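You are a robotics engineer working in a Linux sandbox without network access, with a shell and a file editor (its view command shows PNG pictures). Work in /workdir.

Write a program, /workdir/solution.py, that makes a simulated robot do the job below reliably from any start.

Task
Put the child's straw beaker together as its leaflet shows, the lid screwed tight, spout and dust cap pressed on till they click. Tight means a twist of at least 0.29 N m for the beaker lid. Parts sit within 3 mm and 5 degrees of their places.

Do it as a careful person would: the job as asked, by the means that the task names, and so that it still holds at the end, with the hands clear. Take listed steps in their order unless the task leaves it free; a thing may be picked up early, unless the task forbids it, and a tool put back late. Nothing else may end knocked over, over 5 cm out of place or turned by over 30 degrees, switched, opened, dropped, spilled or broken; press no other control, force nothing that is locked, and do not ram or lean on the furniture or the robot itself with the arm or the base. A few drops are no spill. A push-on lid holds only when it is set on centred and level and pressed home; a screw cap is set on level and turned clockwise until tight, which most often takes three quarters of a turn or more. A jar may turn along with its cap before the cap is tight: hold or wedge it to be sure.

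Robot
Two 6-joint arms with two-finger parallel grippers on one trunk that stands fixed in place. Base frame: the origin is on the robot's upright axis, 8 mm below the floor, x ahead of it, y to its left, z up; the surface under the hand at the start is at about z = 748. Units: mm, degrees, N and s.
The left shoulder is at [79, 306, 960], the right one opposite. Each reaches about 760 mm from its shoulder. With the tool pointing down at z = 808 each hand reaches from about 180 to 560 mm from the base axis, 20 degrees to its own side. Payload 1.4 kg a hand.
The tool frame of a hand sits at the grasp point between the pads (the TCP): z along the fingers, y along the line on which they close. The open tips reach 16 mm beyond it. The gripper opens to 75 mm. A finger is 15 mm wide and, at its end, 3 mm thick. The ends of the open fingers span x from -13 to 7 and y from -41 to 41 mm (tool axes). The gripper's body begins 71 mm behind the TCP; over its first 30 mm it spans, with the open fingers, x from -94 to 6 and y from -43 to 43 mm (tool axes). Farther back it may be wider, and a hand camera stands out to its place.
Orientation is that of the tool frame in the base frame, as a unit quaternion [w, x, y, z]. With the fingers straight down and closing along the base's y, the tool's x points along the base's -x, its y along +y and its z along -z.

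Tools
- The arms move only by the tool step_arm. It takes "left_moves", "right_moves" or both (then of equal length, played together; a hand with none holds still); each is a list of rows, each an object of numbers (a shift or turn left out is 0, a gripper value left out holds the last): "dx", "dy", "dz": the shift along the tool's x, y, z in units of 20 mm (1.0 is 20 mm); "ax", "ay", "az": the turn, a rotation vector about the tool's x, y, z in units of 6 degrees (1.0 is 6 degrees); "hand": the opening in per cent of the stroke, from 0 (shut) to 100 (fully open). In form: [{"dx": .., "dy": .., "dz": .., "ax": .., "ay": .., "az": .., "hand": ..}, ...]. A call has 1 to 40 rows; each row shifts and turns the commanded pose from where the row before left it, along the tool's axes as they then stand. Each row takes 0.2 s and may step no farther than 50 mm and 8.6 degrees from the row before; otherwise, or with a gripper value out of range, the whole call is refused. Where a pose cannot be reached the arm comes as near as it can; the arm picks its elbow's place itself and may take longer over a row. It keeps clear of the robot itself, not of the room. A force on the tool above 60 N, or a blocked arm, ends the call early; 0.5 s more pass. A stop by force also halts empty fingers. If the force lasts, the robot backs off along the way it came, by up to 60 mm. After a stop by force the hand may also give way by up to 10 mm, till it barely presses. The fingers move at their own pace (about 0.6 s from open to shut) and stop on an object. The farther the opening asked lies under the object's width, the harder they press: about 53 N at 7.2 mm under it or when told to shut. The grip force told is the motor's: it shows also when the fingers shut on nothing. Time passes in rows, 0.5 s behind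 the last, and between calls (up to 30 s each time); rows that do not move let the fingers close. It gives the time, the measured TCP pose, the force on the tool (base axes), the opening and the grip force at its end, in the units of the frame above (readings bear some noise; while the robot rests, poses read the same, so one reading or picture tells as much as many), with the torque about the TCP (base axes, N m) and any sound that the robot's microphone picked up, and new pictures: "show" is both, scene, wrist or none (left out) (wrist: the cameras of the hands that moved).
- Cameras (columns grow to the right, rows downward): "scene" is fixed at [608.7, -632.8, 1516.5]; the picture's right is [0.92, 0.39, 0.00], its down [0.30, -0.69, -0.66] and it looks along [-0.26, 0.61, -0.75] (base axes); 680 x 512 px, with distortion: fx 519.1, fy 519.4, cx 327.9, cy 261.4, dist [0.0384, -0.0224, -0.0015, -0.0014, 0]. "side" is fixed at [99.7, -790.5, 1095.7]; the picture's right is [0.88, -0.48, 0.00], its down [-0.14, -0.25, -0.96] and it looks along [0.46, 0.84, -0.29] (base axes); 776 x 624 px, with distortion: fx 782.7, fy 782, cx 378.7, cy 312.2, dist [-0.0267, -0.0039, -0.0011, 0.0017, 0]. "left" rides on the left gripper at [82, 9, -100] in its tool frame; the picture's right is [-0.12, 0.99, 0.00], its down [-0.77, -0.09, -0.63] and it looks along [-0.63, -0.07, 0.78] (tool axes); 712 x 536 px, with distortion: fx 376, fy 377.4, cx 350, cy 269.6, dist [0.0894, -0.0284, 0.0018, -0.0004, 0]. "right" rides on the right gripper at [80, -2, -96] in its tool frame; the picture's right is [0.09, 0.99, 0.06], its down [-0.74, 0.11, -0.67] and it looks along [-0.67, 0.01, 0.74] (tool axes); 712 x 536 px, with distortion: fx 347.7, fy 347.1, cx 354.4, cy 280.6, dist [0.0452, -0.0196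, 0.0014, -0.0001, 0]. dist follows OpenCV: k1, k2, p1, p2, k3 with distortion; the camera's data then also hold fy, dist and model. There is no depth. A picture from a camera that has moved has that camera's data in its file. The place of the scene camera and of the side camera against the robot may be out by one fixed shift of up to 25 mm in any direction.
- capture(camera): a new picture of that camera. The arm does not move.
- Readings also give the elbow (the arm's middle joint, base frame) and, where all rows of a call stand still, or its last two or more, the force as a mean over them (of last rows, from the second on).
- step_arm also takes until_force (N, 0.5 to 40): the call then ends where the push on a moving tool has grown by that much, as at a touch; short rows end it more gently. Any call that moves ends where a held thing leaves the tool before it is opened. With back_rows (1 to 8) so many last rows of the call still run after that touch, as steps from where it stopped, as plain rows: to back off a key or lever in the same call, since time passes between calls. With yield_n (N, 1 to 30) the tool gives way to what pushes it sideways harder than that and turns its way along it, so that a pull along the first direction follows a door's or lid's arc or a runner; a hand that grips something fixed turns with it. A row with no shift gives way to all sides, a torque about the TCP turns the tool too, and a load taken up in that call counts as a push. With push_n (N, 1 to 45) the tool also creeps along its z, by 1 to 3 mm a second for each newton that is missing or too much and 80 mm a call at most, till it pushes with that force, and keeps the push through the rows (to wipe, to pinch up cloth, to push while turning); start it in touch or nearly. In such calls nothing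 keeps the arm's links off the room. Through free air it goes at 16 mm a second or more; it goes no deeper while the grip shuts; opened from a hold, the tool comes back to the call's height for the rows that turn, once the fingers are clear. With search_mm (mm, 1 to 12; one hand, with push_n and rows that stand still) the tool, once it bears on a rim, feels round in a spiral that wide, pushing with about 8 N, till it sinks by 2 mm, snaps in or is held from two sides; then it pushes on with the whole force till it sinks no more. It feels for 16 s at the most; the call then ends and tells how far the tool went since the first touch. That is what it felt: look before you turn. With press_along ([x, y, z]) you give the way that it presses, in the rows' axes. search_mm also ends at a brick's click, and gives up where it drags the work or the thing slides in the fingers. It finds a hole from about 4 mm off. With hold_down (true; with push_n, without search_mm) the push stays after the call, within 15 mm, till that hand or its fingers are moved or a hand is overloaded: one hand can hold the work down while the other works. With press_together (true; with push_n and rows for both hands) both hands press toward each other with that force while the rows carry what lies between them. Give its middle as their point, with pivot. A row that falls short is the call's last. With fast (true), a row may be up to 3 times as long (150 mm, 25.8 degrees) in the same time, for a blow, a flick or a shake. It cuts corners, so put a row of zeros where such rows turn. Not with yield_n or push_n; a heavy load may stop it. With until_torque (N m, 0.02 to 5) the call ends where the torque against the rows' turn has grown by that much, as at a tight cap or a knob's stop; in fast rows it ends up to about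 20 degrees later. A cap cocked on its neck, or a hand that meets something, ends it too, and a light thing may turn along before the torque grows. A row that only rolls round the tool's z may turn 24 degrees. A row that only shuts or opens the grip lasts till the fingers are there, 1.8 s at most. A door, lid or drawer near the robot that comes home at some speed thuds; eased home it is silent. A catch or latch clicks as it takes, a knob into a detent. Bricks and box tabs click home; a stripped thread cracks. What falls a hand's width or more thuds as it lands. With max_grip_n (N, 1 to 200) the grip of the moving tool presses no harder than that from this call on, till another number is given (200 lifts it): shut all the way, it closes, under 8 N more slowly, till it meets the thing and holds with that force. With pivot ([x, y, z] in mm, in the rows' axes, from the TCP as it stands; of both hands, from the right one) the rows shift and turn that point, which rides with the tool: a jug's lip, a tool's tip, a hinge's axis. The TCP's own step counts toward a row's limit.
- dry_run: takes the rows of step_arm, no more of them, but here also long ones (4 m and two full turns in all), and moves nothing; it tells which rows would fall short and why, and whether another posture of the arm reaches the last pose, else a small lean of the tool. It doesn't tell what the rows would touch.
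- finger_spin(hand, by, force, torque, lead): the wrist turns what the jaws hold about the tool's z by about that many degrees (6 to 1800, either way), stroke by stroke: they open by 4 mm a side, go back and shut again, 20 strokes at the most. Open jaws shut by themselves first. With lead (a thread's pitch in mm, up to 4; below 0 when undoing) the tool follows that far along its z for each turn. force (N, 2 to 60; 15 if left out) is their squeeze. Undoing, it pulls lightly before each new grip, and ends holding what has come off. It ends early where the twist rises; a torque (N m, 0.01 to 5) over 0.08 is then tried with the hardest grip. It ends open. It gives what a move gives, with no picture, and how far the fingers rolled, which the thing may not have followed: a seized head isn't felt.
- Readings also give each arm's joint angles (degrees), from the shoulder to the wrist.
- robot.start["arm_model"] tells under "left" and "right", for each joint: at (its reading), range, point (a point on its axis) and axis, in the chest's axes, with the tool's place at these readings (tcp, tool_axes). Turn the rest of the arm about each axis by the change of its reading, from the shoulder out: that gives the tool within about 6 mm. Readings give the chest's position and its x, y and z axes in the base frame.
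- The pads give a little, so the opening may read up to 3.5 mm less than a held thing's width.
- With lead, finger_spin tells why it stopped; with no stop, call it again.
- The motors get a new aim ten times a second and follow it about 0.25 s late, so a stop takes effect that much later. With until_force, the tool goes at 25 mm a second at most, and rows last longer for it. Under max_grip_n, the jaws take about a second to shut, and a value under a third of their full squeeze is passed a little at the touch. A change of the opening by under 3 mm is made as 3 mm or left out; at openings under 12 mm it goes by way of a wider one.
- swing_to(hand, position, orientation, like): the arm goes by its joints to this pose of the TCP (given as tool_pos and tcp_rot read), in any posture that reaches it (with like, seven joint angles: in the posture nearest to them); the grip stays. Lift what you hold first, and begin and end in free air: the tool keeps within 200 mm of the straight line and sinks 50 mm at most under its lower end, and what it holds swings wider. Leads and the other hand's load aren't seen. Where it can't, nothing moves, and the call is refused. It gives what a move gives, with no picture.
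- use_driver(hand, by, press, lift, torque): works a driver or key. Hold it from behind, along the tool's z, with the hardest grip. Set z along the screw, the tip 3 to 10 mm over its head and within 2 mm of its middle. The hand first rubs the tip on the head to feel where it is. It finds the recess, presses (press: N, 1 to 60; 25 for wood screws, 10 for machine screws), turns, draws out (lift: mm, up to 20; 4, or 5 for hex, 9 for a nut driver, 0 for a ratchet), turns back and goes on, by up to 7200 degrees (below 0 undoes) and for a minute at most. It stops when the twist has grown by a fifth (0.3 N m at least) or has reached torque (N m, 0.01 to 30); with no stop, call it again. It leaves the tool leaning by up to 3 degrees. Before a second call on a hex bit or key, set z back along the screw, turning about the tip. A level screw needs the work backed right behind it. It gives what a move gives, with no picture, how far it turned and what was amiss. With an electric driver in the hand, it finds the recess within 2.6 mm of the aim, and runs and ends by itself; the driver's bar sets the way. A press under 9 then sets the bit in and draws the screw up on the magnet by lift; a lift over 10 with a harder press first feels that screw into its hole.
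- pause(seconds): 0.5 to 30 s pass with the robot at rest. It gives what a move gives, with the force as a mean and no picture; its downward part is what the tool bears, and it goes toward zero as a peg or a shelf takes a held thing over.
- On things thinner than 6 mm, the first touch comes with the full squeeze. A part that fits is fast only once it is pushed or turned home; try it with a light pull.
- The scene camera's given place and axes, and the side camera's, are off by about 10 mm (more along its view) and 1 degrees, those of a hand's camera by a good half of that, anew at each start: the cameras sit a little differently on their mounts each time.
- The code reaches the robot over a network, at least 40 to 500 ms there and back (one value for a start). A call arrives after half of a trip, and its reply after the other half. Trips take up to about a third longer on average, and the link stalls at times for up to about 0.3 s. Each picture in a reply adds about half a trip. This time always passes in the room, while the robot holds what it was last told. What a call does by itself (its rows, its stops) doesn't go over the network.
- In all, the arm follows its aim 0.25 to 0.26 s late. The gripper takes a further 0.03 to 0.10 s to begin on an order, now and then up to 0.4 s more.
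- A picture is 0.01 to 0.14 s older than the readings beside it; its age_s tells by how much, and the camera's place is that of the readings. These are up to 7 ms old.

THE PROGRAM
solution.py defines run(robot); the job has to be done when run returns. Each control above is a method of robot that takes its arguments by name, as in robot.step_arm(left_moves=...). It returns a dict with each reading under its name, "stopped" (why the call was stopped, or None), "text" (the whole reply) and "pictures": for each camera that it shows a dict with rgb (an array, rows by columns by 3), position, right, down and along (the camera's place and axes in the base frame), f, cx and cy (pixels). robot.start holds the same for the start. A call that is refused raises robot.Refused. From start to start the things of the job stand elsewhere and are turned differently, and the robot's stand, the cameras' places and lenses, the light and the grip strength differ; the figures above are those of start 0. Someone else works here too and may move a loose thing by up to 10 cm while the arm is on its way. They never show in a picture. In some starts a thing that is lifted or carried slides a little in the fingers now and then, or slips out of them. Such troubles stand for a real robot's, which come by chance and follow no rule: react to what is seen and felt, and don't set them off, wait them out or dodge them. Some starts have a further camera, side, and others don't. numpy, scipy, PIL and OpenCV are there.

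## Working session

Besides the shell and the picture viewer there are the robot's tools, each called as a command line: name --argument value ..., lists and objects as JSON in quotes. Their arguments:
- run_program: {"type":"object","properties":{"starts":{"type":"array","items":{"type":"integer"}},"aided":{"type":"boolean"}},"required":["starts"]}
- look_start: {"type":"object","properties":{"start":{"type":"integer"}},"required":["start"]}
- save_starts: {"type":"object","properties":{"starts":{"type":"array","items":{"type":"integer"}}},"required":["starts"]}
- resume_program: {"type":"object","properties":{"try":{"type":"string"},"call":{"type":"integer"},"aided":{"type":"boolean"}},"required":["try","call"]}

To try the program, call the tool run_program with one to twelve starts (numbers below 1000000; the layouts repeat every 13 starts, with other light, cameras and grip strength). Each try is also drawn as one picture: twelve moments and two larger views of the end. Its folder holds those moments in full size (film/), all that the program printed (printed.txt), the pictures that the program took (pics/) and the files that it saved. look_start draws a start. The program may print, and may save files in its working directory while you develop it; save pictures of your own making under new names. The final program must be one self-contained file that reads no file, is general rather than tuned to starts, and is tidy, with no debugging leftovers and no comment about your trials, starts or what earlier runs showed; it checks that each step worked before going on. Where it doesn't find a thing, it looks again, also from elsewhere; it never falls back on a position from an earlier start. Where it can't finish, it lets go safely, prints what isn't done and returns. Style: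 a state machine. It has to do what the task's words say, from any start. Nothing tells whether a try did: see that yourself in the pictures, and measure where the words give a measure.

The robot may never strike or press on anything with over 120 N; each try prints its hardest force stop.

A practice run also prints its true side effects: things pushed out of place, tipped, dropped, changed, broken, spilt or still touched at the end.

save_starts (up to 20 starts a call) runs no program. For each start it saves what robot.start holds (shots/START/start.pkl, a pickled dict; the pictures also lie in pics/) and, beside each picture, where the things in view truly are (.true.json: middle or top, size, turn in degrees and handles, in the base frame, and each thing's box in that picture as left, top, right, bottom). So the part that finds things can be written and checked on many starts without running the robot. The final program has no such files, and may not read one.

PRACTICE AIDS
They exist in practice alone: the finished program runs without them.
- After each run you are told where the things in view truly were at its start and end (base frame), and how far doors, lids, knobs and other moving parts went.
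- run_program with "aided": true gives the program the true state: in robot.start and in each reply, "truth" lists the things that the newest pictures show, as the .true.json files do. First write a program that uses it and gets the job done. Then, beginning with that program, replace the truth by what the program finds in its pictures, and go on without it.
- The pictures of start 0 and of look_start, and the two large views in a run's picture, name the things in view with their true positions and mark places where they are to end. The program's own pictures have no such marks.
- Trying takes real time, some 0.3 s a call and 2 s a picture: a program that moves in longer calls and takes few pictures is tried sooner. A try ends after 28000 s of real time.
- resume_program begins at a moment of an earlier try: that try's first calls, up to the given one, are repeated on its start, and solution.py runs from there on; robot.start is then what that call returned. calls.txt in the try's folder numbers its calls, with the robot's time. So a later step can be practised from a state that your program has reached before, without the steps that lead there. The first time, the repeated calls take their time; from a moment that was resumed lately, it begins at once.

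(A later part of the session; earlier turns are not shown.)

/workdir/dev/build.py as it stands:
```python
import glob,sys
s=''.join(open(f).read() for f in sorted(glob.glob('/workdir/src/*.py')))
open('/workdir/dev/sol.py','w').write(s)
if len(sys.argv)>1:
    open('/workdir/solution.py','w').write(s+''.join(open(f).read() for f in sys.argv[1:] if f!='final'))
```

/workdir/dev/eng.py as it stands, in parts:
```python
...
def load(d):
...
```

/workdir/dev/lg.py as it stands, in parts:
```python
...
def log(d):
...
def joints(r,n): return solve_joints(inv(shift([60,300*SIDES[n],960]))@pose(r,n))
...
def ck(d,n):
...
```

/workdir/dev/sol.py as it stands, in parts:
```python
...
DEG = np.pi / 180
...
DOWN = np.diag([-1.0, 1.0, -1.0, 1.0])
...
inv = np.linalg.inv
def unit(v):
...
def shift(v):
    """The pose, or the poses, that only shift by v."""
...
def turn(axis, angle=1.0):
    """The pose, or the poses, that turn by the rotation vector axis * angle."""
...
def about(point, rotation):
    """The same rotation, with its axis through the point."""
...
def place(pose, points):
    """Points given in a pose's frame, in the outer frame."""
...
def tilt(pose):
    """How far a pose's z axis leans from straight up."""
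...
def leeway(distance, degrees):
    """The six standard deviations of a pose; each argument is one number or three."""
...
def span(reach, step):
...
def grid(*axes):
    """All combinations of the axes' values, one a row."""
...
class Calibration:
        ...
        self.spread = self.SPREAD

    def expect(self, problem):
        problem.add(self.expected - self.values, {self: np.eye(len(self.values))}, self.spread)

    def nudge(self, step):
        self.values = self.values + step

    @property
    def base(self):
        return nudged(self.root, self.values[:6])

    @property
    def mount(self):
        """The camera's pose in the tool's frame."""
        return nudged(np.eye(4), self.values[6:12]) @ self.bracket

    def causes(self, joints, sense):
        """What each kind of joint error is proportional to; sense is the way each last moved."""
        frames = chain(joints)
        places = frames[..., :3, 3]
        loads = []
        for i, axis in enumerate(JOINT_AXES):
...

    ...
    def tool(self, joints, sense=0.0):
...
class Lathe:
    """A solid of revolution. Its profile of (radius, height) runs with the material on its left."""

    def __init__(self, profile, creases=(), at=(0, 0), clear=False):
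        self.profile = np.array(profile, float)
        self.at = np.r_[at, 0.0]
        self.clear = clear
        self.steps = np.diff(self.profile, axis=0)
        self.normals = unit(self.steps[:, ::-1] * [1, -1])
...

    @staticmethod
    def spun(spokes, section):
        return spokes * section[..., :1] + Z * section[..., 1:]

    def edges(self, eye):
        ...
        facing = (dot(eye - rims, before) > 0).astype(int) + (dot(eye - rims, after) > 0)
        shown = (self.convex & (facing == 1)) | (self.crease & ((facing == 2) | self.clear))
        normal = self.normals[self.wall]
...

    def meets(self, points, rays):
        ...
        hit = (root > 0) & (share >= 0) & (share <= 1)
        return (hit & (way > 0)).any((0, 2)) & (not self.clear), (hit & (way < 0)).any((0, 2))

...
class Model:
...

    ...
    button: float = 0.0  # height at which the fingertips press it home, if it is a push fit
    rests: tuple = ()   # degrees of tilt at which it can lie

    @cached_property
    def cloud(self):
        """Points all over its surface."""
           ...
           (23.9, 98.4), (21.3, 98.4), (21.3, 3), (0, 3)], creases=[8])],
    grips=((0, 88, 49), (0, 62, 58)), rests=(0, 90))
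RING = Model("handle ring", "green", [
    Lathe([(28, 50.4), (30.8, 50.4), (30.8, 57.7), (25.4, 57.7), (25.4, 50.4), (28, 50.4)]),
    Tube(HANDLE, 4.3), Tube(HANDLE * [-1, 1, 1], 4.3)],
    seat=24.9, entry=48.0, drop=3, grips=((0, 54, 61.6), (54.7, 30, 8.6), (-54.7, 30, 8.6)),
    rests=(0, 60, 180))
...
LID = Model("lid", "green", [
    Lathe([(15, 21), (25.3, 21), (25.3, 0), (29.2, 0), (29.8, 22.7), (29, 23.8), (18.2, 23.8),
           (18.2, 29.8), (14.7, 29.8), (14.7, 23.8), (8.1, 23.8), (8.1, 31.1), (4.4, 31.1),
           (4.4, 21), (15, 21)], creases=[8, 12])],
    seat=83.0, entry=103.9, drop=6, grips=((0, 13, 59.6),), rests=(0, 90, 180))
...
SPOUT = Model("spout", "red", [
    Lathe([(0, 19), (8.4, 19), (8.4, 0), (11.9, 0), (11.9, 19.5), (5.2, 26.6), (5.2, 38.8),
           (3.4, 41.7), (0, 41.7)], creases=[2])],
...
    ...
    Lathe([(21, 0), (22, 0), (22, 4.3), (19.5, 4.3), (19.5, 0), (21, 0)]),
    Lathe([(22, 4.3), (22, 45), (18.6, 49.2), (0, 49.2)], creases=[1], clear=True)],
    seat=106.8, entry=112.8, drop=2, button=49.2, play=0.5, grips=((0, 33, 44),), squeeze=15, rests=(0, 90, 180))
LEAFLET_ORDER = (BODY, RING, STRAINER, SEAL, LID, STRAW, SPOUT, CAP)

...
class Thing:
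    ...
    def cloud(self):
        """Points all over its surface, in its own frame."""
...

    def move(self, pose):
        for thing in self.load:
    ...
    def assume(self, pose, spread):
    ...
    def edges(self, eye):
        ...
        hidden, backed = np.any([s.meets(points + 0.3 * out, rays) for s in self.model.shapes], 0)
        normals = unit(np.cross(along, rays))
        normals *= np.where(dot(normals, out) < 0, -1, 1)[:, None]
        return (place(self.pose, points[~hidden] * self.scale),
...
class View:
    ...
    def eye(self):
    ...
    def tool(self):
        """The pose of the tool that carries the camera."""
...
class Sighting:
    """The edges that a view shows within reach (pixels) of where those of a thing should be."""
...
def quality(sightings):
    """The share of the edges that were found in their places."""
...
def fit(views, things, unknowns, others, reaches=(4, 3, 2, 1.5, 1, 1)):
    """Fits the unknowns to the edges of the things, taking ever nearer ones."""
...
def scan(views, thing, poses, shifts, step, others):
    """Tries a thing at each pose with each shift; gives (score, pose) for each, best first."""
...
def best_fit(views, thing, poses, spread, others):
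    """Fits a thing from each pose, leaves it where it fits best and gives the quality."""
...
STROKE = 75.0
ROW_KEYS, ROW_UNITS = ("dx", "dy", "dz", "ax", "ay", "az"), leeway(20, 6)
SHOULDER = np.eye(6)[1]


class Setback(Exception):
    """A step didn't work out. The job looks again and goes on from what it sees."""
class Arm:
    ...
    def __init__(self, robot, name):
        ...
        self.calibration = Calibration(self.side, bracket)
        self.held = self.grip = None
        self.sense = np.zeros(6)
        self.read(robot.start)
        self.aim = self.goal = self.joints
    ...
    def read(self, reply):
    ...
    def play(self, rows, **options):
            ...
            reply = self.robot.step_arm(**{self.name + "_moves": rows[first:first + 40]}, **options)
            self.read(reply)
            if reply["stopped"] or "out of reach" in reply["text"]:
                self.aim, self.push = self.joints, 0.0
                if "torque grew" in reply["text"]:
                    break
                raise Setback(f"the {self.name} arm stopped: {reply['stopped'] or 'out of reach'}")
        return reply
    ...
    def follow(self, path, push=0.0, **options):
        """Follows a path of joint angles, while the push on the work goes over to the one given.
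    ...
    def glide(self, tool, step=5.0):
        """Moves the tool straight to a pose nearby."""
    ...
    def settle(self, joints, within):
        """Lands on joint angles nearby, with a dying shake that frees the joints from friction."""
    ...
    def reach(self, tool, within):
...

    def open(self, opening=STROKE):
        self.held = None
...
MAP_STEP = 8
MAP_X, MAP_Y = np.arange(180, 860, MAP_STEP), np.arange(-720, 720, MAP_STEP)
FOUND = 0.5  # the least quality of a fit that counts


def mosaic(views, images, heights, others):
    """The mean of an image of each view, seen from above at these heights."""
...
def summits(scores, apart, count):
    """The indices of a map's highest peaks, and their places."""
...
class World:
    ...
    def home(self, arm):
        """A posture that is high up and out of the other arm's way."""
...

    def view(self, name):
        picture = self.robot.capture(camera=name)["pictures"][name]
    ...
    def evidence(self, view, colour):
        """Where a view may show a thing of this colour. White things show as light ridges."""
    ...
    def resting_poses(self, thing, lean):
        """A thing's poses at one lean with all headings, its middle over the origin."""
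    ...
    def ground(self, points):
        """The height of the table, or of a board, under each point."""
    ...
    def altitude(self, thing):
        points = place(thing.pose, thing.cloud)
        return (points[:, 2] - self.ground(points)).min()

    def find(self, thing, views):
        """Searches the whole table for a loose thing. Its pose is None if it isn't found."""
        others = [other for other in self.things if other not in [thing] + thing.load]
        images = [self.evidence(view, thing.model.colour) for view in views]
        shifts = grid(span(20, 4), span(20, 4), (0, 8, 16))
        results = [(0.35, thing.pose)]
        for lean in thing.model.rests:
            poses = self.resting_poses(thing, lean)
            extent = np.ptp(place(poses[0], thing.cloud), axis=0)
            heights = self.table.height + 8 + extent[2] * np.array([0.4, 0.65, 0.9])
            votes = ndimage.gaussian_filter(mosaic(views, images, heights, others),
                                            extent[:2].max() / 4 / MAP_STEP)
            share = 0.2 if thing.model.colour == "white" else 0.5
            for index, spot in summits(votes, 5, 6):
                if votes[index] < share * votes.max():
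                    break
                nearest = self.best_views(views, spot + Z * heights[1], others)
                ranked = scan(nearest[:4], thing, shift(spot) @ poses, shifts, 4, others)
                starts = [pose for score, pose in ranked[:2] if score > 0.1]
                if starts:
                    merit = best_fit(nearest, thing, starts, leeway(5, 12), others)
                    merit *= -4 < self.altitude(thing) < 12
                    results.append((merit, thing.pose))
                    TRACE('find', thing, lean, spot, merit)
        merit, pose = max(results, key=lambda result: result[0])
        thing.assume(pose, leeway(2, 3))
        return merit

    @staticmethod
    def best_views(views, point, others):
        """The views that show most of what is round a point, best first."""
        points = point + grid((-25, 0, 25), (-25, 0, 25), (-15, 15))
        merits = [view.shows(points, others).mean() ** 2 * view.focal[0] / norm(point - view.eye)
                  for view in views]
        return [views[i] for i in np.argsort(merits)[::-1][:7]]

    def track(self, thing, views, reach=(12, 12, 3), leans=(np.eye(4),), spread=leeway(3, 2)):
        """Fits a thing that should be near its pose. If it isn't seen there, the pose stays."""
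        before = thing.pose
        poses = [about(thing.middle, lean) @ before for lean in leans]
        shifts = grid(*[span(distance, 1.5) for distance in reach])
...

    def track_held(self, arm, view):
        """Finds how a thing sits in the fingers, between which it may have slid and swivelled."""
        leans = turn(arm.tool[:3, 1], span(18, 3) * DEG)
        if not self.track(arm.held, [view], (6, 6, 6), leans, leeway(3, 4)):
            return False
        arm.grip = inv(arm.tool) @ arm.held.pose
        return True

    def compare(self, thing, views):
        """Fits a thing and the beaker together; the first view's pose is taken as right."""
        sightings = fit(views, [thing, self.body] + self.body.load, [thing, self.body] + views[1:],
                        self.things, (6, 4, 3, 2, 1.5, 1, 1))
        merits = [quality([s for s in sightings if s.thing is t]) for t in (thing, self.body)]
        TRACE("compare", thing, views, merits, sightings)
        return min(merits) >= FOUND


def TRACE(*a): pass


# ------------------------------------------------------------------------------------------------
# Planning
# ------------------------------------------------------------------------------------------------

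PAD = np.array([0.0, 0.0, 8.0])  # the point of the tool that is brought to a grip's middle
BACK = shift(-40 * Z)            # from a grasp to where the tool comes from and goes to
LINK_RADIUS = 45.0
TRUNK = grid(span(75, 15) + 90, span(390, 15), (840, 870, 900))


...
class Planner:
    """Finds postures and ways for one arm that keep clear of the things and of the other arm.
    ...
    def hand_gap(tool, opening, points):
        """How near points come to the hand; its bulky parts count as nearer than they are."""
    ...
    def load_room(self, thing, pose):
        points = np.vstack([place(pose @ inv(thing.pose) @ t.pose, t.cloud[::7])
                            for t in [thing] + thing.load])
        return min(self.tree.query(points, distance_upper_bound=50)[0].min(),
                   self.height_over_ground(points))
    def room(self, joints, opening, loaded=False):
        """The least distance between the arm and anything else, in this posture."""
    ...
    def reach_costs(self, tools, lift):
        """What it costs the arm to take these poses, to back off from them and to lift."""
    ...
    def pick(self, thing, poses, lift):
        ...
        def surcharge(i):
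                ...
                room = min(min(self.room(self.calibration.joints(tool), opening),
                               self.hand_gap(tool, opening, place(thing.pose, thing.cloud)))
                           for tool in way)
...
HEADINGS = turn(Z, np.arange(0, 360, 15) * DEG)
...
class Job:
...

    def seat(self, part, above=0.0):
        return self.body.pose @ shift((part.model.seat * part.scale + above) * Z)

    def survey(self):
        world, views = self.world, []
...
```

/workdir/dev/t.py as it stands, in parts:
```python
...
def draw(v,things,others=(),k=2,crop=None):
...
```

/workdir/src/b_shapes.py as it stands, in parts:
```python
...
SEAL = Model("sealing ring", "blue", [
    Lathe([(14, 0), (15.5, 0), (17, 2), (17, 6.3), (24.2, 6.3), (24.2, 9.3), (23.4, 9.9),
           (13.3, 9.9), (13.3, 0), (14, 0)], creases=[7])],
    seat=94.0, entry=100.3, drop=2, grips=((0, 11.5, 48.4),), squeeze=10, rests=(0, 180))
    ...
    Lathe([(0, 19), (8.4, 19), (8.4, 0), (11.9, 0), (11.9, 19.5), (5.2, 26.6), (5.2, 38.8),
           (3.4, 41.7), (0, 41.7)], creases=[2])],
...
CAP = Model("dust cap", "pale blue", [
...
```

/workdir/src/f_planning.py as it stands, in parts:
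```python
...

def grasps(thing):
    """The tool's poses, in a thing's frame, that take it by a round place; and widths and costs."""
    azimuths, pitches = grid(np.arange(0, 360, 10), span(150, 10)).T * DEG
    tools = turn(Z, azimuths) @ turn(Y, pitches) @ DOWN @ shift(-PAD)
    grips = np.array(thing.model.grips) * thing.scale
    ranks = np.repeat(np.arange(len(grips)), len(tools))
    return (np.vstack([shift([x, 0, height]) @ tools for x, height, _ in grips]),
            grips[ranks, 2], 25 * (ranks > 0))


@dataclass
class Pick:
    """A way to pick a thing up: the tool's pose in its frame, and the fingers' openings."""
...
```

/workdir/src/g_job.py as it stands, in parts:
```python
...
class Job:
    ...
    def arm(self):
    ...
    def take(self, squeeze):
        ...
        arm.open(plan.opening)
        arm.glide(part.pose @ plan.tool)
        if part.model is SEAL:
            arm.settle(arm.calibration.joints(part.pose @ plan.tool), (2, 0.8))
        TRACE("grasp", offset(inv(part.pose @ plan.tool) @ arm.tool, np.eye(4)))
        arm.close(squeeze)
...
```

```bash
cd /workdir/dev && cat > x.py <<'E'
from lg import *
j=ck('020',590);w=j.world;sp=w.parts[6];a=j.arms[1]
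print(sp.pose,tilt(sp.pose)/DEG,w.altitude(sp),sp.scale)
P=Planner(w,a,[sp],w.home(j.arms[0]))
seat=j.seat(sp,4)
for h in (8,14,18,33):
  print('grip height',h)
  for p in range(-90,91,15):
    loc=HEADINGS@shift(h*Z)@turn(Y,p*DEG)@DOWN@shift(-PAD)
    out=[]
    for pose in (sp.pose,seat,shift([400,-50,w.table.height])):
        T=pose@loc;q=a.calibration.joints(T);ok=np.isfinite(P.reach_costs(T,25))&(np.abs(T[:,2,1])<.2)
        out.append((int(ok.sum()),round(max([P.room(x,40) for x in q[ok]],default=-99),1)))
    print(p,out)
E
python3 x.py | sed 's/np.float64//g'; cd ..; python3 - <<'E'
import json,glob
for s in range(20):
    T={}
    for f in glob.glob(f'/workdir/shots/{s}/pics/*.true.json')+glob.glob(f'/workdir/shots/{s}/*.true.json'):
        d=json.load(open(f))
        for t in (d if isinstance(d,list) else d.get('things',[])): T[t['name']]=t
    print(s,[(k.split()[-1],t.get('tilt')) for k,t in T.items() if t.get('tilt',0)>3])
E
```

```text
[[  -0.59    0.06   -0.8   572.82]
 [  -0.8     0.02    0.59 -394.83]
 [   0.05    1.      0.03  755.35]
 [   0.      0.      0.      1.  ]] 88.15353201618798 -0.39471213534216076 0.9680888394304552
grip height 8
-90 [(0, -99), (0, -99), (0, -99)]
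-75 [(0, -99), (5, (2.6)), (5, (-72.8))]
-60 [(0, -99), (10, (2.4)), (11, (-41.3))]
-45 [(0, -99), (11, (1.9)), (12, (-6.9))]
-30 [(0, -99), (13, (2.3)), (13, (-1.9))]
-15 [(0, -99), (15, (2.3)), (15, (-1.3))]
0 [(0, -99), (15, (2.5)), (16, (0.0))]
15 [(1, (-67.1)), (13, (2.4)), (12, (-0.5))]
30 [(1, (-35.2)), (8, (2.4)), (8, (-0.4))]
45 [(1, (-0.6)), (6, (2.5)), (7, (-19.4))]
60 [(1, (0.2)), (5, (-0.6)), (5, (-46.4))]
75 [(1, (1.0)), (3, (-2.4)), (2, (-71.2))]
90 [(0, -99), (0, -99), (0, -99)]
grip height 14
-90 [(0, -99), (0, -99), (0, -99)]
-75 [(0, -99), (5, (4.2)), (5, (-66.8))]
-60 [(0, -99), (10, (3.0)), (11, (-35.3))]
-45 [(0, -99), (11, (2.6)), (12, (-1.5))]
-30 [(0, -99), (13, (2.6)), (13, (4.1))]
-15 [(0, -99), (15, (3.0)), (15, (4.7))]
0 [(0, -99), (15, (4.2)), (16, (6.0))]
15 [(1, (-66.9)), (12, (3.8)), (12, (5.5))]
30 [(1, (-35.1)), (8, (4.0)), (8, (5.6))]
45 [(1, (-1.0)), (6, (4.4)), (6, (-20.0))]
60 [(1, (0.4)), (5, (3.2)), (5, (-40.4))]
75 [(1, (1.2)), (3, (-0.8)), (2, (-65.2))]
90 [(0, -99), (0, -99), (0, -99)]
grip height 18
-90 [(0, -99), (0, -99), (0, -99)]
-75 [(0, -99), (5, (7.1)), (5, (-62.8))]
-60 [(0, -99), (10, (5.3)), (11, (-31.3))]
-45 [(0, -99), (11, (4.9)), (12, (1.3))]
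-30 [(0, -99), (13, (5.0)), (13, (8.1))]
-15 [(0, -99), (15, (6.0)), (15, (8.7))]
0 [(0, -99), (15, (8.2)), (16, (10.0))]
15 [(1, (-66.8)), (12, (7.3)), (12, (9.5))]
30 [(1, (-34.9)), (8, (7.5)), (8, (8.9))]
45 [(1, (-1.1)), (6, (8.4)), (6, (-16.0))]
60 [(1, (0.6)), (4, (5.9)), (5, (-36.4))]
75 [(1, (1.3)), (3, (1.5)), (2, (-61.2))]
90 [(0, -99), (0, -99), (0, -99)]
grip height 33
-90 [(0, -99), (0, -99), (0, -99)]
-75 [(0, -99), (5, (13.3)), (5, (-47.8))]
-60 [(0, -99), (10, (12.6)), (11, (-16.4))]
-45 [(0, -99), (11, (12.3)), (12, (11.9))]
-30 [(0, -99), (13, (12.3)), (13, (23.1))]
-15 [(0, -99), (15, (12.3)), (15, (23.7))]
0 [(0, -99), (15, (12.4)), (16, (25.0))]
15 [(1, (-66.3)), (10, (12.2)), (10, (24.5))]
30 [(1, (-34.4)), (7, (12.2)), (7, (14.0))]
45 [(1, (0.0)), (6, (12.6)), (6, (-11.8))]
60 [(1, (1.0)), (4, (12.5)), (5, (-27.5))]
75 [(1, (1.8)), (3, (10.6)), (2, (-46.2))]
90 [(0, -99), (0, -99), (0, -99)]
0 [('ring', 5), ('spout', 90)]
1 []
2 [('ring', 5), ('lid', 8), ('spout', 90)]
3 [('strainer', 85), ('spout', 89)]
4 [('spout', 109)]
5 [('ring', 60), ('spout', 90)]
6 [('ring', 5), ('spout', 90)]
7 [('ring', 59), ('spout', 90)]
8 [('ring', 5), ('spout', 90)]
9 [('ring', 5), ('spout', 90)]
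10 [('ring', 5), ('spout', 90)]
11 [('ring', 5), ('spout', 90)]
12 [('ring', 5), ('spout', 90)]
13 [('ring', 5), ('spout', 90)]
14 [('ring', 59), ('spout', 90)]
15 [('ring', 5), ('lid', 8), ('spout', 90)]
16 [('strainer', 85), ('spout', 89)]
17 [('spout', 109)]
18 [('ring', 60), ('spout', 90)]
19 [('ring', 5), ('spout', 90)]
```

```bash
cd /workdir && python3 - <<'E'
s=open('src/f_planning.py').read()
a=s.index('def grasps(');b=s.index('@dataclass')
s=s[:a]+'''def grasps(thing):
    """The tool's poses, in a thing's frame, that take it by a round place; and widths and costs."""
    grips = np.array(thing.model.grips) * thing.scale
    rank, azimuth, pitch, short = grid(range(len(grips)), np.arange(0, 360, 10) * DEG,
                                       span(150, 10) * DEG, (0, 3)).T
    x, height, width = grips[rank.astype(int)].T
    tools = (shift(np.c_[x, 0 * x, height]) @ turn(Z, azimuth) @ turn(Y, pitch) @ DOWN
             @ shift(-PAD - short[:, None] * Z))
    return tools, width, 25 * (rank > 0) + 5 * short


'''+s[b:]
open('src/f_planning.py','w').write(s)
E
echo '{"from":"/workdir/runs/020_start11/ck590_CHOOSE.pk","quiet":0}' > dev/cfg.json; python3 dev/build.py dev/h.py
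```

```text
(no output)
```

resume_program --try "020_start11" --call 590 --aided true

```text
start 11: the program ran to its end; ended at 1138 s after 11 calls; force stops 0; side effects: straw cup spout is still touched; picture: runs/021_start11/film.png
truly, at the start (base frame, mm): straw beaker body middle [468.0, -88.0, 780.0], turned 2.0 degrees; handle ring middle [555.0, 246.0, 764.0], turned 142.0 degrees; fruit strainer middle [394.0, 143.0, 765.0], turned 78.0 degrees; sealing ring middle [439.0, 81.0, 753.0], turned -150.0 degrees; straw middle [515.0, -437.0, 796.0], turned -108.0 degrees; beaker lid middle [388.0, -464.0, 756.0], turned -158.0 degrees; spout middle [563.0, -388.0, 752.0], turned -127.0 degrees; dust cap middle [326.0, -226.0, 756.0], turned -117.0 degrees; straw board middle [482.0, -353.0, 756.0], turned -99.0 degrees; drying board middle [500.0, 136.0, 765.0], turned -93.0 degrees
truly, at the end (base frame, mm): straw beaker body middle [400.0, -172.0, 780.0], turned 89.0 degrees; handle ring middle [399.0, -173.0, 786.0], turned 38.0 degrees; straw middle [400.0, -173.0, 799.0], turned -26.0 degrees; beaker lid middle [400.0, -172.0, 829.0], turned 147.0 degrees; spout middle [566.0, -383.0, 777.0], turned -179.0 degrees; dust cap middle [326.0, -226.0, 756.0], turned -117.0 degrees; straw board middle [482.0, -353.0, 756.0], turned -99.0 degrees; beaker leaflet middle [779.0, -160.0, 865.0], turned -96.0 degrees; drying board middle [500.0, 136.0, 765.0], turned -93.0 degrees
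== 590 t=0 CHOOSE
== 590 t=0 PICK spout right cost 78 pitch 50 open 33 [ -5.  47.  96.   3. -22.  21.]
     596 track spout 0.78 [ 1.5  1.8  1.  -0.6 -0.9  0.3]
    598 grasp [-2.8  3.5 -0.7 -0.5 -0.4  0.1]
    599 width 21.7 23.04
     601 track spout 0.73 [ -2.3   2.2   4.9  -9.5 -13.2  -0.1]
== 601 t=1138 SET_ON
SETBACK the spout can't be put in its place as it is held
```

```bash
cd /workdir/runs/021_start11 && ls pics | tail -4; python3 ../../dev/mont.py /tmp/m.png 3 480 400 t596_* t601_* $(ls pics/*.png | tail -1)
```

```text
663_right.json
663_right.png
669_right.json
669_right.png
```

View /tmp/m.png

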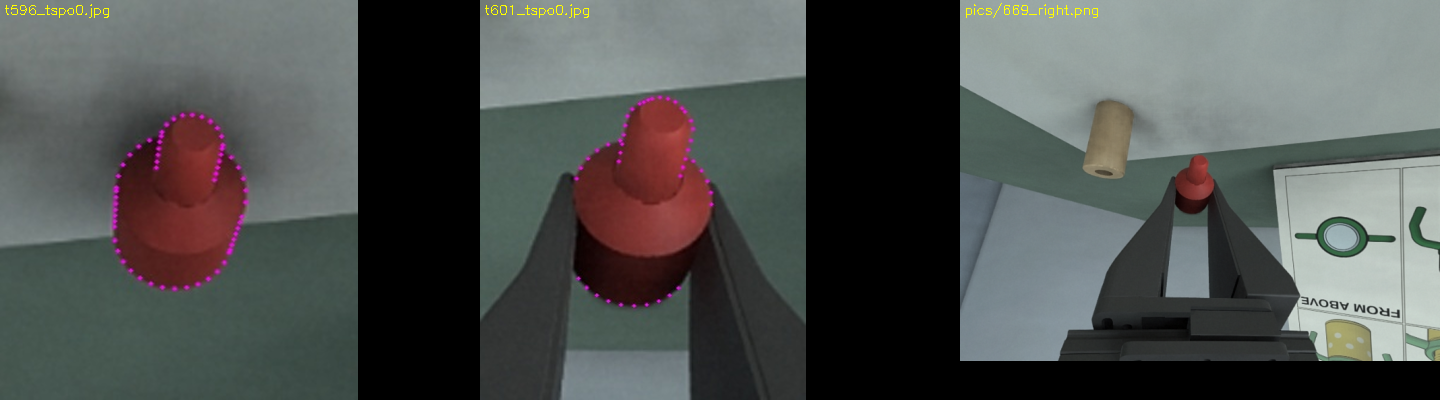

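```bash
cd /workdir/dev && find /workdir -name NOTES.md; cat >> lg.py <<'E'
import json
def picture(d,L,n):
    """the picture dict (with rgb) of capture call n"""
    k,kw,r=L[n];c=kw['camera'];p=dict(r['pictures'][c]);d=glob.glob(f'/workdir/runs/{d}*')[0]
    caps=[i for i in L if L[i][0]=='capture'];F=sorted(glob.glob(d+'/pics/*.png'),key=lambda f:int(os.path.basename(f).split('_')[0]))
    f=F[len(F)-len(caps)+caps.index(n)];assert f.endswith(c+'.png');p['rgb']=cv2.imread(f)[...,::-1].copy();p['file']=f;return p
def view(j,d,L,n):
    class R:
        def capture(s,camera): return {'pictures':{camera:picture(d,L,n)}}
    for a in j.arms:
        m=max([i for i in L if i<n and (a.name+'_moves' in L[i][1] or L[i][0]=='start')]);a.read(L[m][2])
    j.world.robot=R();return j.world.view(L[n][1]['camera'])
def tru(L,n,name):
    return [(t['centre'],t['yaw'],t['tilt']) for t in L[n][2].get('truth',[]) if t['name'].endswith(name)]
E
cat > x.py <<'E'
from lg import *
j=ck('021',601);L=log('021');sp=j.part;a=j.arm;w=j.world
print(tru(L,596,'spout'),tru(L,601,'spout'),sp.middle,tilt(sp.pose)/DEG);print(inv(a.grip),j.plan.tool)
v=view(j,'021',L,601);g=a.grip
for cr in ([2],[2,4],[2,4,5]):
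    SPOUT.shapes[0]=Lathe(SPOUT.shapes[0].profile,cr);a.grip=g;sp.move(a.tool@g)
    w.track_held(a,v);print(cr,sp.middle,tilt(sp.pose)/DEG,quality([Sighting(v,sp,[],1)]))
cv2.imwrite('/tmp/m.png',draw(v,[sp],k=5,crop=15))
E
python3 x.py
```

```text
/workdir/NOTES.md
[([563.0, -388.0, 752.0], -127.0, 90)] [([566.0, -383.0, 777.0], -179.0, 106)] [ 560.14 -377.95  781.25] 105.6601446293475
[[ 0.01 -1.   -0.01  0.43]
 [-0.41  0.01 -0.91  9.31]
 [ 0.91  0.02 -0.41 13.9 ]
 [ 0.    0.    0.    1.  ]] [[-0.   -1.   -0.    0.  ]
 [-0.64  0.   -0.77  8.43]
 [ 0.77  0.   -0.64 20.62]
 [ 0.    0.    0.    1.  ]]
[2] [ 560.7  -378.29  781.03] 106.01340121993066 0.728294636114842
[2, 4] [ 559.1  -377.34  781.72] 104.97266552459897 0.7314095774125478
[2, 4, 5] [ 558.99 -377.29  781.78] 104.83692946334455 0.6791901108167987
```

View /tmp/m.png

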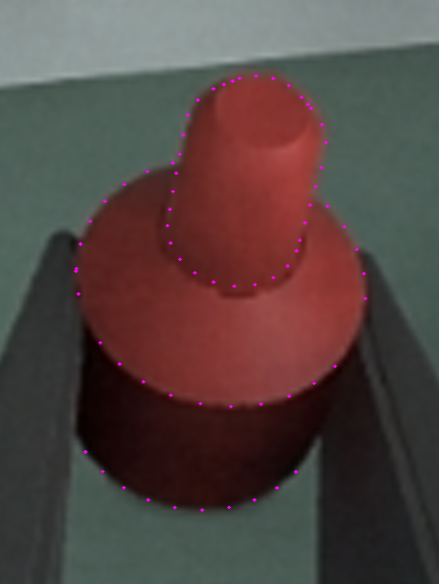

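```bash
cd /workdir && python3 - <<'E'
s=open('src/b_shapes.py').read()
s=s.replace('''(3.4, 41.7), (0, 41.7)], creases=[2])],
    seat=106.8, entry=125.2, drop=4, button=26.6, grips=((0, 14, 23.8),), rests=(0, 90, 109))''','''(3.4, 41.7), (0, 41.7)], creases=[2, 4])],
    seat=106.8, entry=125.2, drop=9, button=26.6, grips=((0, 14, 23.8), (0, 34, 10.4)),
    rests=(0, 90, 109))''')
open('src/b_shapes.py','w').write(s)
s=open('src/g_job.py').read()
s=s.replace('''        arm.glide(part.pose @ plan.tool)
        if part.model is SEAL:
            arm.settle(arm.calibration.joints(part.pose @ plan.tool), (2, 0.8))
''','''        arm.reach(part.pose @ plan.tool, (1.8, 1))
''')
open('src/g_job.py','w').write(s)
E
echo '{"from":"/workdir/runs/020_start11/ck590_CHOOSE.pk","quiet":1}' > dev/cfg.json; python3 dev/build.py dev/h.py
```

```text
(no output)
```

resume_program --try "020_start11" --call 590 --aided true

```text
start 11: the program ran to its end; ended at 1328 s after 75 calls; force stops 0; side effects: straw cup hood is still touched; picture: runs/022_start11/film.png
truly, at the start (base frame, mm): straw beaker body middle [468.0, -88.0, 780.0], turned 2.0 degrees; handle ring middle [555.0, 246.0, 764.0], turned 142.0 degrees; fruit strainer middle [394.0, 143.0, 765.0], turned 78.0 degrees; sealing ring middle [439.0, 81.0, 753.0], turned -150.0 degrees; straw middle [515.0, -437.0, 796.0], turned -108.0 degrees; beaker lid middle [388.0, -464.0, 756.0], turned -158.0 degrees; spout middle [563.0, -388.0, 752.0], turned -127.0 degrees; dust cap middle [326.0, -226.0, 756.0], turned -117.0 degrees; straw board middle [482.0, -353.0, 756.0], turned -99.0 degrees; drying board middle [500.0, 136.0, 765.0], turned -93.0 degrees
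truly, at the end (base frame, mm): straw beaker body middle [400.0, -172.0, 780.0], turned 89.0 degrees; handle ring middle [400.0, -173.0, 786.0], turned 38.0 degrees; straw middle [400.0, -172.0, 799.0], turned -25.0 degrees; beaker lid middle [400.0, -172.0, 829.0], turned 147.0 degrees; spout middle [400.0, -172.0, 857.0], turned -117.0 degrees; dust cap middle [402.0, -171.0, 874.0], turned -89.0 degrees; straw board middle [482.0, -353.0, 756.0], turned -99.0 degrees; drying board middle [500.0, 136.0, 765.0], turned -93.0 degrees; beaker leaflet middle [779.0, -160.0, 865.0], turned -96.0 degrees
== 590 t=0 CHOOSE
== 590 t=0 PICK spout right cost 78 pitch 50 open 33 [ -5.  47.  96.   3. -22.  21.]
    599 grasp [-1.2  0.3  0.3  0.1  0.1  0.2]
    600 width 22.0 23.04
== 602 t=1143 SET_ON
    608 relative [-1.1  1.6 22. ] [ 0.6 -0.8]
    608 miss [ 5.1 14. ]
    614 relative [-2.1  0.2  8.6] [ 1.3 -1. ]
    614 miss [1.  0.6]
     617 track beaker body 0.58 [-0.2 -0.4 -0.2 -0.2  0.   0.6]
    617 relative [-2.   1.   8.2] [ 0.9 -0.9]
    617 miss [0.3 0.1]
     620 track beaker body 0.56 [ 0.4 -0.2 -0.5 -0.4 -0.2 -1.9]
    620 relative [ 2.2 -1.2 -5.3] [-2.   0.6]
== 625 t=1208 CHECK
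    627 seated [-0.3 -0.   1.6] [-0.1 -0.5]
== 627 t=1208 PRESS
    636 push 10 [-0.5 -0.2  7.8] [-0.4  0.2 45.7] 9.0
   ! 637 {'heard': 'snap'}
    637 push 20 [-2.3 -0.5 16.9] [-0.1  0.  43.1] 9.0
    638 push 30 [-1.4 -0.5 27.1] [ 1.3 -0.2 40.5] 9.0
    639 push 40 [-0.7  0.  35. ] [ 2.5 -0.3 36.1] 9.0
    640 push 48 [-1.3 -0.6 42.1] [ 2.4 -0.4 34.9] 9.0
== 645 t=1257 CHOOSE
== 645 t=1257 PICK dust cap right cost 3 pitch 10 open 69 [  1.  21. 137.  22.  10.  85.]
     649 track dust cap 0.60 [ 2.4  0.4 -0.2 -0.3  0.  -0. ]
    651 grasp [-0.2 -0.6  0.7  0.2  0.3  0.4]
    652 width 41.9 42.6
== 654 t=1298 SET_ON
     660 track beaker body 0.57 [ 0.7  2.9 -0.5 -0.4 -0.  -0.5]
    660 relative [ 1.3  2.5 57.5] [-0.2  0.6]
    660 miss [19.7 49.4]
     665 track beaker body 0.46 [-0.4 -0.8  0.7 -0.3 -0.  -0. ]
SETBACK the beaker isn't where it was
```

```bash
cd /workdir/runs/022_start11 && python3 ../../dev/mont.py /tmp/m.png 4 380 400 t620_cspo0.jpg t620_cspo1.jpg t649_* t654_* t660_ccap0.jpg t660_ccap1.jpg t665_tbod0.jpg $(ls pics/*.png | tail -1); cd ../../dev; python3 -c "
from lg import *
L=log('022');print(L[637][2]['text'][:700])"
```

```text
time: 1240.9
left_tool_pos: [282.4, 399.5, 1027.2]
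left_tcp_rot: [0.035, -0.026, 0.999, 0.01]
left_ft_force: [0.2, -0.8, -0.3]
left_mean force: [-0.33, -0.26, -0.21]
left_moment: [0.02, 0.04, 0.0]
left_width: 75.0
left_grip_force: 0.1
left_joint angles: [-21.1, 0.0, 0.0, 93.3, 82.6, 89.7, -18.0]
left_elbow: [79.1, 307.1, 1223.9]
right_tool_pos: [401.8, -170.3, 883.8]
right_tcp_rot: [0.009, -0.596, 0.803, -0.002]
right_ft_force: [-1.9, -0.7, 17.3]
right_mean force: [-2.28, -0.52, 16.86]
right_moment: [0.02, -0.08, 0.03]
right_width: 9.0
right_grip_force: 51.6
right_joint angles: [25.9, 28.7, 0.0, 90.5, 59.8, 90.0, -47.2]
right_elbow: [191.9, -236.2, 1192.1]
right joints allow a turn about the
```

View /tmp/m.png

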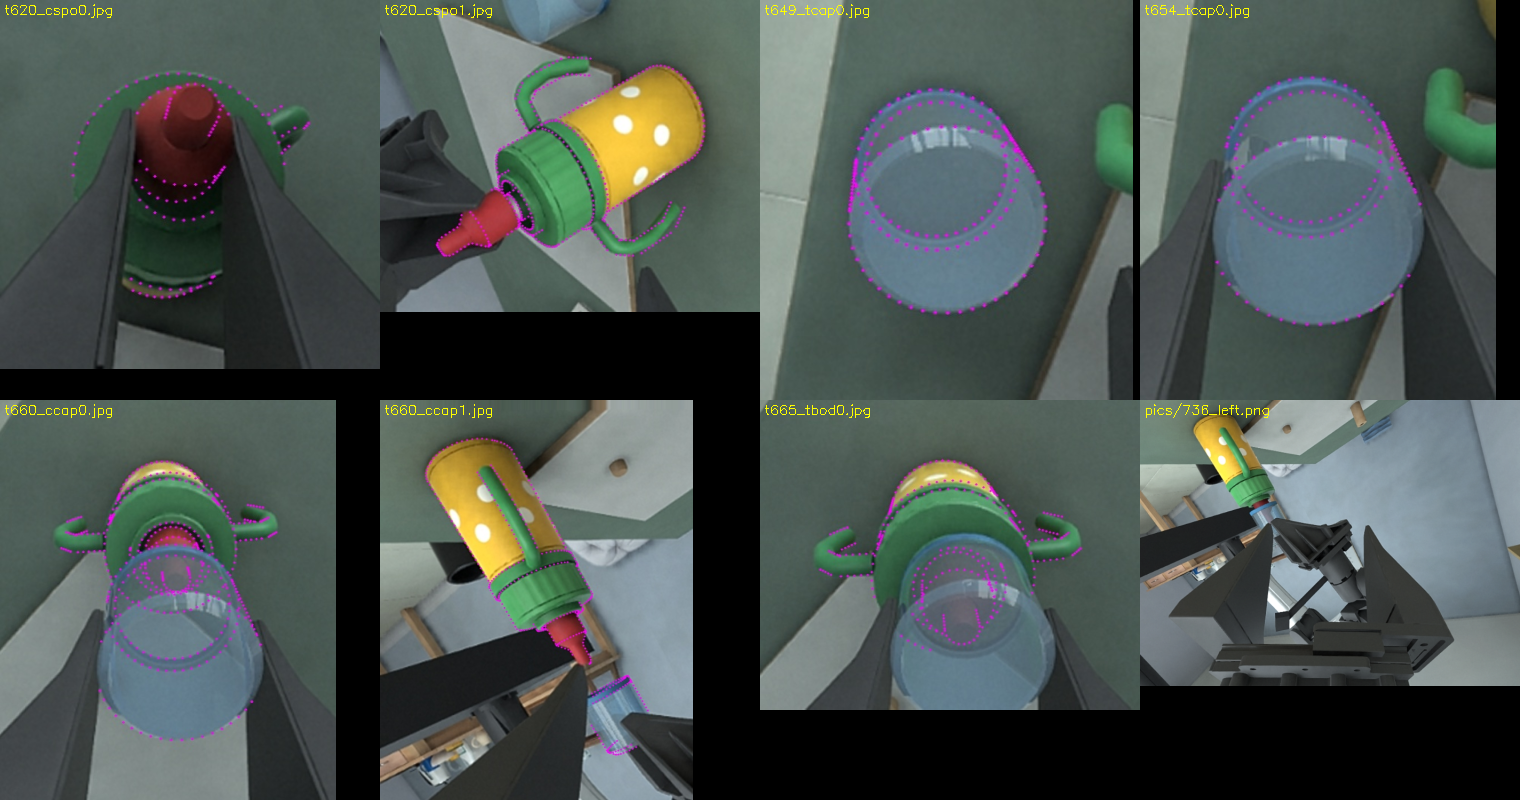

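```bash
cd /workdir && cp -r src /tmp/src_old && python3 - <<'E'
def sub(path,*pairs):
    s=open(path).read()
    for a,b in zip(pairs[::2],pairs[1::2]):
        assert s.count(a)==1,(path,a,s.count(a))
        s=s.replace(a,b)
    open(path,'w').write(s)
def cut(path,a,b,new):
    s=open(path).read();i=s.index(a);j=s.index(b,i) if b else len(s)
    open(path,'w').write(s[:i]+new+s[j:])
import inspect
open('dev/ed.py','w').write('''import glob
def _p(p): return glob.glob(f'/workdir/src/{p}_*.py')[0] if len(p)==1 else p
def sub(path,*pairs):
    path=_p(path);s=open(path).read()
    for a,b in zip(pairs[::2],pairs[1::2]):
        assert s.count(a)==1,(path,a,s.count(a))
        s=s.replace(a,b)
    open(path,'w').write(s)
def cut(path,a,b,new):
    path=_p(path);s=open(path).read();i=s.index(a);j=s.index(b,i+1) if b else len(s)
    open(path,'w').write(s[:i]+new+s[j:])
''')
E
cd dev && python3 - <<'E'
from ed import *
sub('b','creases=(), at=(0, 0), clear=False):','creases=(), at=(0, 0)):','''        self.clear = clear
        self.steps''','''        self.steps''','(self.crease & ((facing == 2) | self.clear))','(self.crease & (facing == 2))',
'(hit & (way > 0)).any((0, 2)) & (not self.clear),','(hit & (way > 0)).any((0, 2)),',
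'creases=[1], clear=True)],','creases=[1])],',
'play=0.5, grips=((0, 33, 44),), squeeze=15, rests=(0, 90, 180))','play=0.5, grips=((0, 33, 44),), squeeze=15,\n    rests=(0, 90, 180), clear=True)',
'''    rests: tuple = ()   # degrees of tilt at which it can lie
''','''    rests: tuple = ()   # degrees of tilt at which it can lie
    clear: bool = False  # whether its own edges show through it
''',
'''        normals = unit(np.cross(along, rays))
''','''        hidden &= not self.model.clear
        normals = unit(np.cross(along, rays))
''',
'grips=((0, 88, 49), (0, 62, 58))','grips=((0, 91, 49), (0, 62, 58))',
'''    def move(self, pose):''','''    @property
    def points(self):
        """Points all over it and its load, in the base frame."""
        return np.vstack([place(thing.pose, thing.cloud) for thing in [self] + self.load])

    @property
    def grips(self):
        """Its round places for the fingers. A beaker with its lid on is taken by the lid."""
        if any(thing.model is LID for thing in self.load):
            return (LID.grips + LID.seat * Y) * self.scale
        return np.array(self.model.grips) * self.scale

    def move(self, pose):''')
sub('d','''        self.held = self.grip = None
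''','''        self.held = self.grip = None
        self.clicked = False
''','''            self.read(reply)
            if reply["stopped"]''','''            self.read(reply)
            self.clicked |= any(sound in str(reply.get("heard")) for sound in ("snap", "click"))
            if reply["stopped"]''','''                if "torque grew" in reply["text"]:
                    break
''','','''    def open(self''','''    def hold(self, thing):
        self.held, self.grip = thing, inv(self.tool) @ thing.pose

    def release(self, opening=STROKE):
        """Opens by degrees, so that the thing doesn't cling to a finger."""
        for width in (self.opening + 3, self.opening + 7, max(opening, self.opening + 10)):
            self.open(width)

    def let_go(self, opening=STROKE):
        self.release(opening)
        self.glide(self.tool @ BACK)

    def roll(self, tool, angle, step, push=0.0):
        """Turns the tool clockwise about its own axis, from a pose on."""
        angles = np.linspace(0, angle, int(abs(angle) / step) + 2)[1:]
        self.follow(self.calibration.joints(tool @ turn(Z, angles)), push)

    def open(self''','''SHOULDER = np.eye(6)[1]
''','''SHOULDER = np.eye(6)[1]
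PAD = np.array([0.0, 0.0, 8.0])  # the point of the tool that is brought to a grip's middle
BACK = shift(-40 * Z)            # from a grasp to where the tool comes from and goes to
''')
sub('f','''PAD = np.array([0.0, 0.0, 8.0])  # the point of the tool that is brought to a grip's middle
BACK = shift(-40 * Z)            # from a grasp to where the tool comes from and goes to
''','','''    grips = np.array(thing.model.grips) * thing.scale
    rank, azimuth, pitch, short = grid(range(len(grips)),''','''    rank, azimuth, pitch, short = grid(range(len(thing.grips)),''','grips[rank.astype','thing.grips[rank.astype',
'self.hand_gap(tool, opening, place(thing.pose, thing.cloud)))','self.hand_gap(tool, opening, thing.points))',
'''        points = np.vstack([place(pose @ inv(thing.pose) @ t.pose, t.cloud[::7])
                            for t in [thing] + thing.load])
''','''        points = place(pose @ inv(thing.pose), thing.points[::7])
''')
cut('e','    def find(self','    @staticmethod\n    def best_views','''    def find(self, thing, views):
        """Looks for a loose thing where it was, then all over the table. Gives whether it is found."""
        others = [other for other in self.things if other not in [thing] + thing.load]
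        results = [(FAINT, thing.pose if thing.load else None)]
        if thing.pose is not None:
            nearest = self.best_views(views, thing.middle, others)
            results.append((best_fit(nearest, thing, [thing.pose], leeway(5, 5), others), thing.pose))
        if results[-1][0] < SURE:
            images = [self.evidence(view, thing.model.colour) for view in views]
            for lean in thing.model.rests:
                results += self.search(thing, lean, views, images, others)
        merit, pose = max(results, key=lambda result: result[0])
        TRACE("found", thing, merit, pose)
        thing.assume(pose, leeway(2, 3))
        return merit > FAINT

    def search(self, thing, lean, views, images, others):
        """Fits a thing that lies at this lean wherever its colour shows; gives (quality, pose)."""
        poses = self.resting_poses(thing, lean)
        shifts = grid(span(20, 4), span(20, 4), (0, 8, 16))
        extent = np.ptp(place(poses[0], thing.cloud), axis=0)
        heights = self.table.height + 8 + extent[2] * np.array([0.4, 0.65, 0.9])
        votes = ndimage.gaussian_filter(mosaic(views, images, heights, others),
                                        extent[:2].max() / 4 / MAP_STEP)
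        for index, spot in summits(votes, 5, 6):
            if votes[index] < votes.max() * (0.2 if thing.model.colour == "white" else 0.5):
                break
            nearest = self.best_views(views, spot + Z * heights[1], others)
            ranked = scan(nearest[:4], thing, shift(spot) @ poses, shifts, 4, others)
            starts = [pose for score, pose in ranked[:2] if score > 0.1]
            if starts:
                merit = best_fit(nearest, thing, starts, leeway(5, 12), others)
                if -4 < self.altitude(thing) < 12:
                    yield merit, thing.pose

    def find_on_beaker(self, part, views):
        """Looks for a part at its seat and over it, where it may sit askew. Gives the quality."""
        seat, rise = self.seat(part), (part.model.entry - part.model.seat) * part.scale
        headings = turn(Z, np.arange(0, 180, 5 if part.model is RING else 180) * DEG)
        level = scan(views, part, seat @ headings, np.zeros((1, 3)), 4, self.things)[0][1]
        merit = best_fit(views, part, [level], leeway(3, 3), self.things)
        if merit < SURE:
            first, middle = part.pose, part.middle
            poses = [about(middle, turn(lean)) @ level
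                     for lean in grid(span(24, 8), span(24, 8), [0]) * DEG]
            shifts = grid(span(8, 2), span(8, 2), np.arange(0, rise + 5, 2))
            starts = [pose for _, pose in scan(views, part, poses, shifts, 3, self.things)[:3]]
            askew = best_fit(views, part, starts, leeway(3, 5), self.things)
            if askew > merit + 0.1:
                return askew
            part.assume(first, leeway(3, 3))
        return merit

''')
cut('e','    def track_held(','def TRACE','''    def track_held(self, arm, view):
        """Finds how a thing sits in the fingers, between which it may have slid and swivelled."""
        for reach, swivel in ((6, span(18, 3)), (15, span(90, 6))):
            leans = turn(arm.tool[:3, 1], swivel * DEG)
            if self.track(arm.held, [view], [reach] * 3, leans, leeway(3, 4)):
                arm.hold(arm.held)
                return True
        return False

    def align(self, view):
        """Shifts a view so that it shows the beaker where that is taken to be."""
        pose, middle = self.body.pose, self.body.middle
        self.track(self.body, [view], (12, 12, 9))
        view.pose = shift(middle - self.body.middle) @ view.pose
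        self.body.assume(pose, self.body.spread)

    def compare(self, part, views):
        """Fits a part and the beaker together; the first view's pose is taken as right.

        Gives the quality of each one's fit.
        """
        sightings = fit(views, [part, self.body] + self.body.load, [part, self.body] + views[1:],
                        self.things, (3, 2, 1.5, 1, 1))
        merits = [quality([s for s in sightings if (s.thing is part) == own]) for own in (1, 0)]
        TRACE("compare", part, views, merits, sightings)
        return merits


''')
sub('e','''FOUND = 0.5  # the least quality of a fit that counts
''','''FAINT, FOUND, SURE = 0.35, 0.48, 0.6  # grades of a fit's quality
''','''    def view(self, name):''','''    def seat(self, part, above=0.0):
        return self.body.pose @ shift((part.model.seat * part.scale + above) * Z)

    def view(self, name):''','''        points = place(thing.pose, thing.cloud)
        return (points[:, 2] - self.ground(points)).min()
''','''        return (thing.points[:, 2] - self.ground(thing.points)).min()

    def free_spots(self, thing, apart):
        """Places on the bare table between the boards, with the distance to the nearest thing."""
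        points = np.vstack([t.points for t in self.things if t not in [thing] + thing.load])
        rim = ConvexHull(np.vstack([board.points[:, :2] for board in self.boards])).equations
        spots = grid(MAP_X, MAP_Y, [self.table.height])
        spots = spots[(spots[:, :2] @ rim[:, :2].T + rim[:, 2]).max(1) < -35]
        spots = spots[cKDTree(points[:, :2]).query(spots[:, :2])[0] > apart]
        tall = points[points[:, 2] > self.table.height + 20]
        return spots, cKDTree(tall[:, :2]).query(spots[:, :2])[0]
''')
E
cat sv.py; ls w*.pk; cat > x.py <<'E'
from lg import *
ims=[]
for f in sorted(glob.glob('w*.pk'),key=lambda f:int(f[1:-3])):
    w=pickle.load(open(f,'rb'));print(type(w));break
E
python3 x.py
```

```text
from t import *
def survey(s,fixed=True):
    st,L,fx,F=pickle.load(open(f'/workdir/runs/005_start{s}/survey.pkl','rb'))
    class R:
        start=st;cur=st
        def capture(camera): return R.cur
    arms={n:Arm(R,n) for n in SIDES};w=World(R,list(arms.values()));V=[];q=[]
    for a in w.arms: b=a.calibration.bracket;q.append(w.find_bracket(a));a.db=offset(a.calibration.bracket,b)/leeway(1,1)
    for n,r,sense,aim in L:
        R.cur=r
        for a in w.arms: a.read(r)
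        arms[n].sense=sense;V.append(w.view(n))
    for c,r in fx.items():
        R.cur=r
        if fixed: V.append(w.view(c))
    w.robot=None;w.bq=np.array(q)
    for a in w.arms: a.robot=None
    return w,V
def err(th,T):
    t=T.get([k for k,m in NAMES.items() if m is th.model][0],dict(centre=np.zeros(3),tilt=0));return np.r_[th.middle-t['centre'],tilt(th.pose)/DEG-t['tilt']].round(1)
if __name__=='__main__':
  if os.environ.get('TR'): sol.TRACE=print
  for s in sys.argv[1:]:
    t0=time.time();w,V=survey(s);T=truth(s);ok=w.calibrate(V);t1=time.time()
    print('start',s,w.bq,ok,'scale',round(w.table.scale,3),round(T.get('straw board',T.get('drying board'))['size'][0]/260,3),'z',round(w.table.height,1),T['straw beaker body']['foot_top_z'][0],[err(b,T)[:2] for b in w.boards])
    print('  views',np.array([quality([Sighting(v,b,[],1) for b in w.boards]) for v in V]))
    if not ok: continue
    print('  leaflet',round(w.find_leaflet(V),2),w.leaflet.pose[:3,3],T.get('beaker leaflet',{}).get('centre'));t2=time.time()
    for i in (0,4,3,6,1,7,2,5):
        p=w.parts[i];m=w.find(p,V);print('  ',p.model.name.split()[0],round(m,2),(err(p,T)-err(w.body,T)*(i>0)) if m>.35 else '',end='')
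    print('  t',np.diff([t0,t1,t2,time.time()]).round())
    for v in V: v.maps={}
    pickle.dump((w,V),open(f'/workdir/dev/w{s}.pk','wb'))
w0.pk
w11.pk
w12.pk
w14.pk
w2.pk
w3.pk
w4.pk
w5.pk
w6.pk
w7.pk
w8.pk
w9.pk
<class 'tuple'>
```

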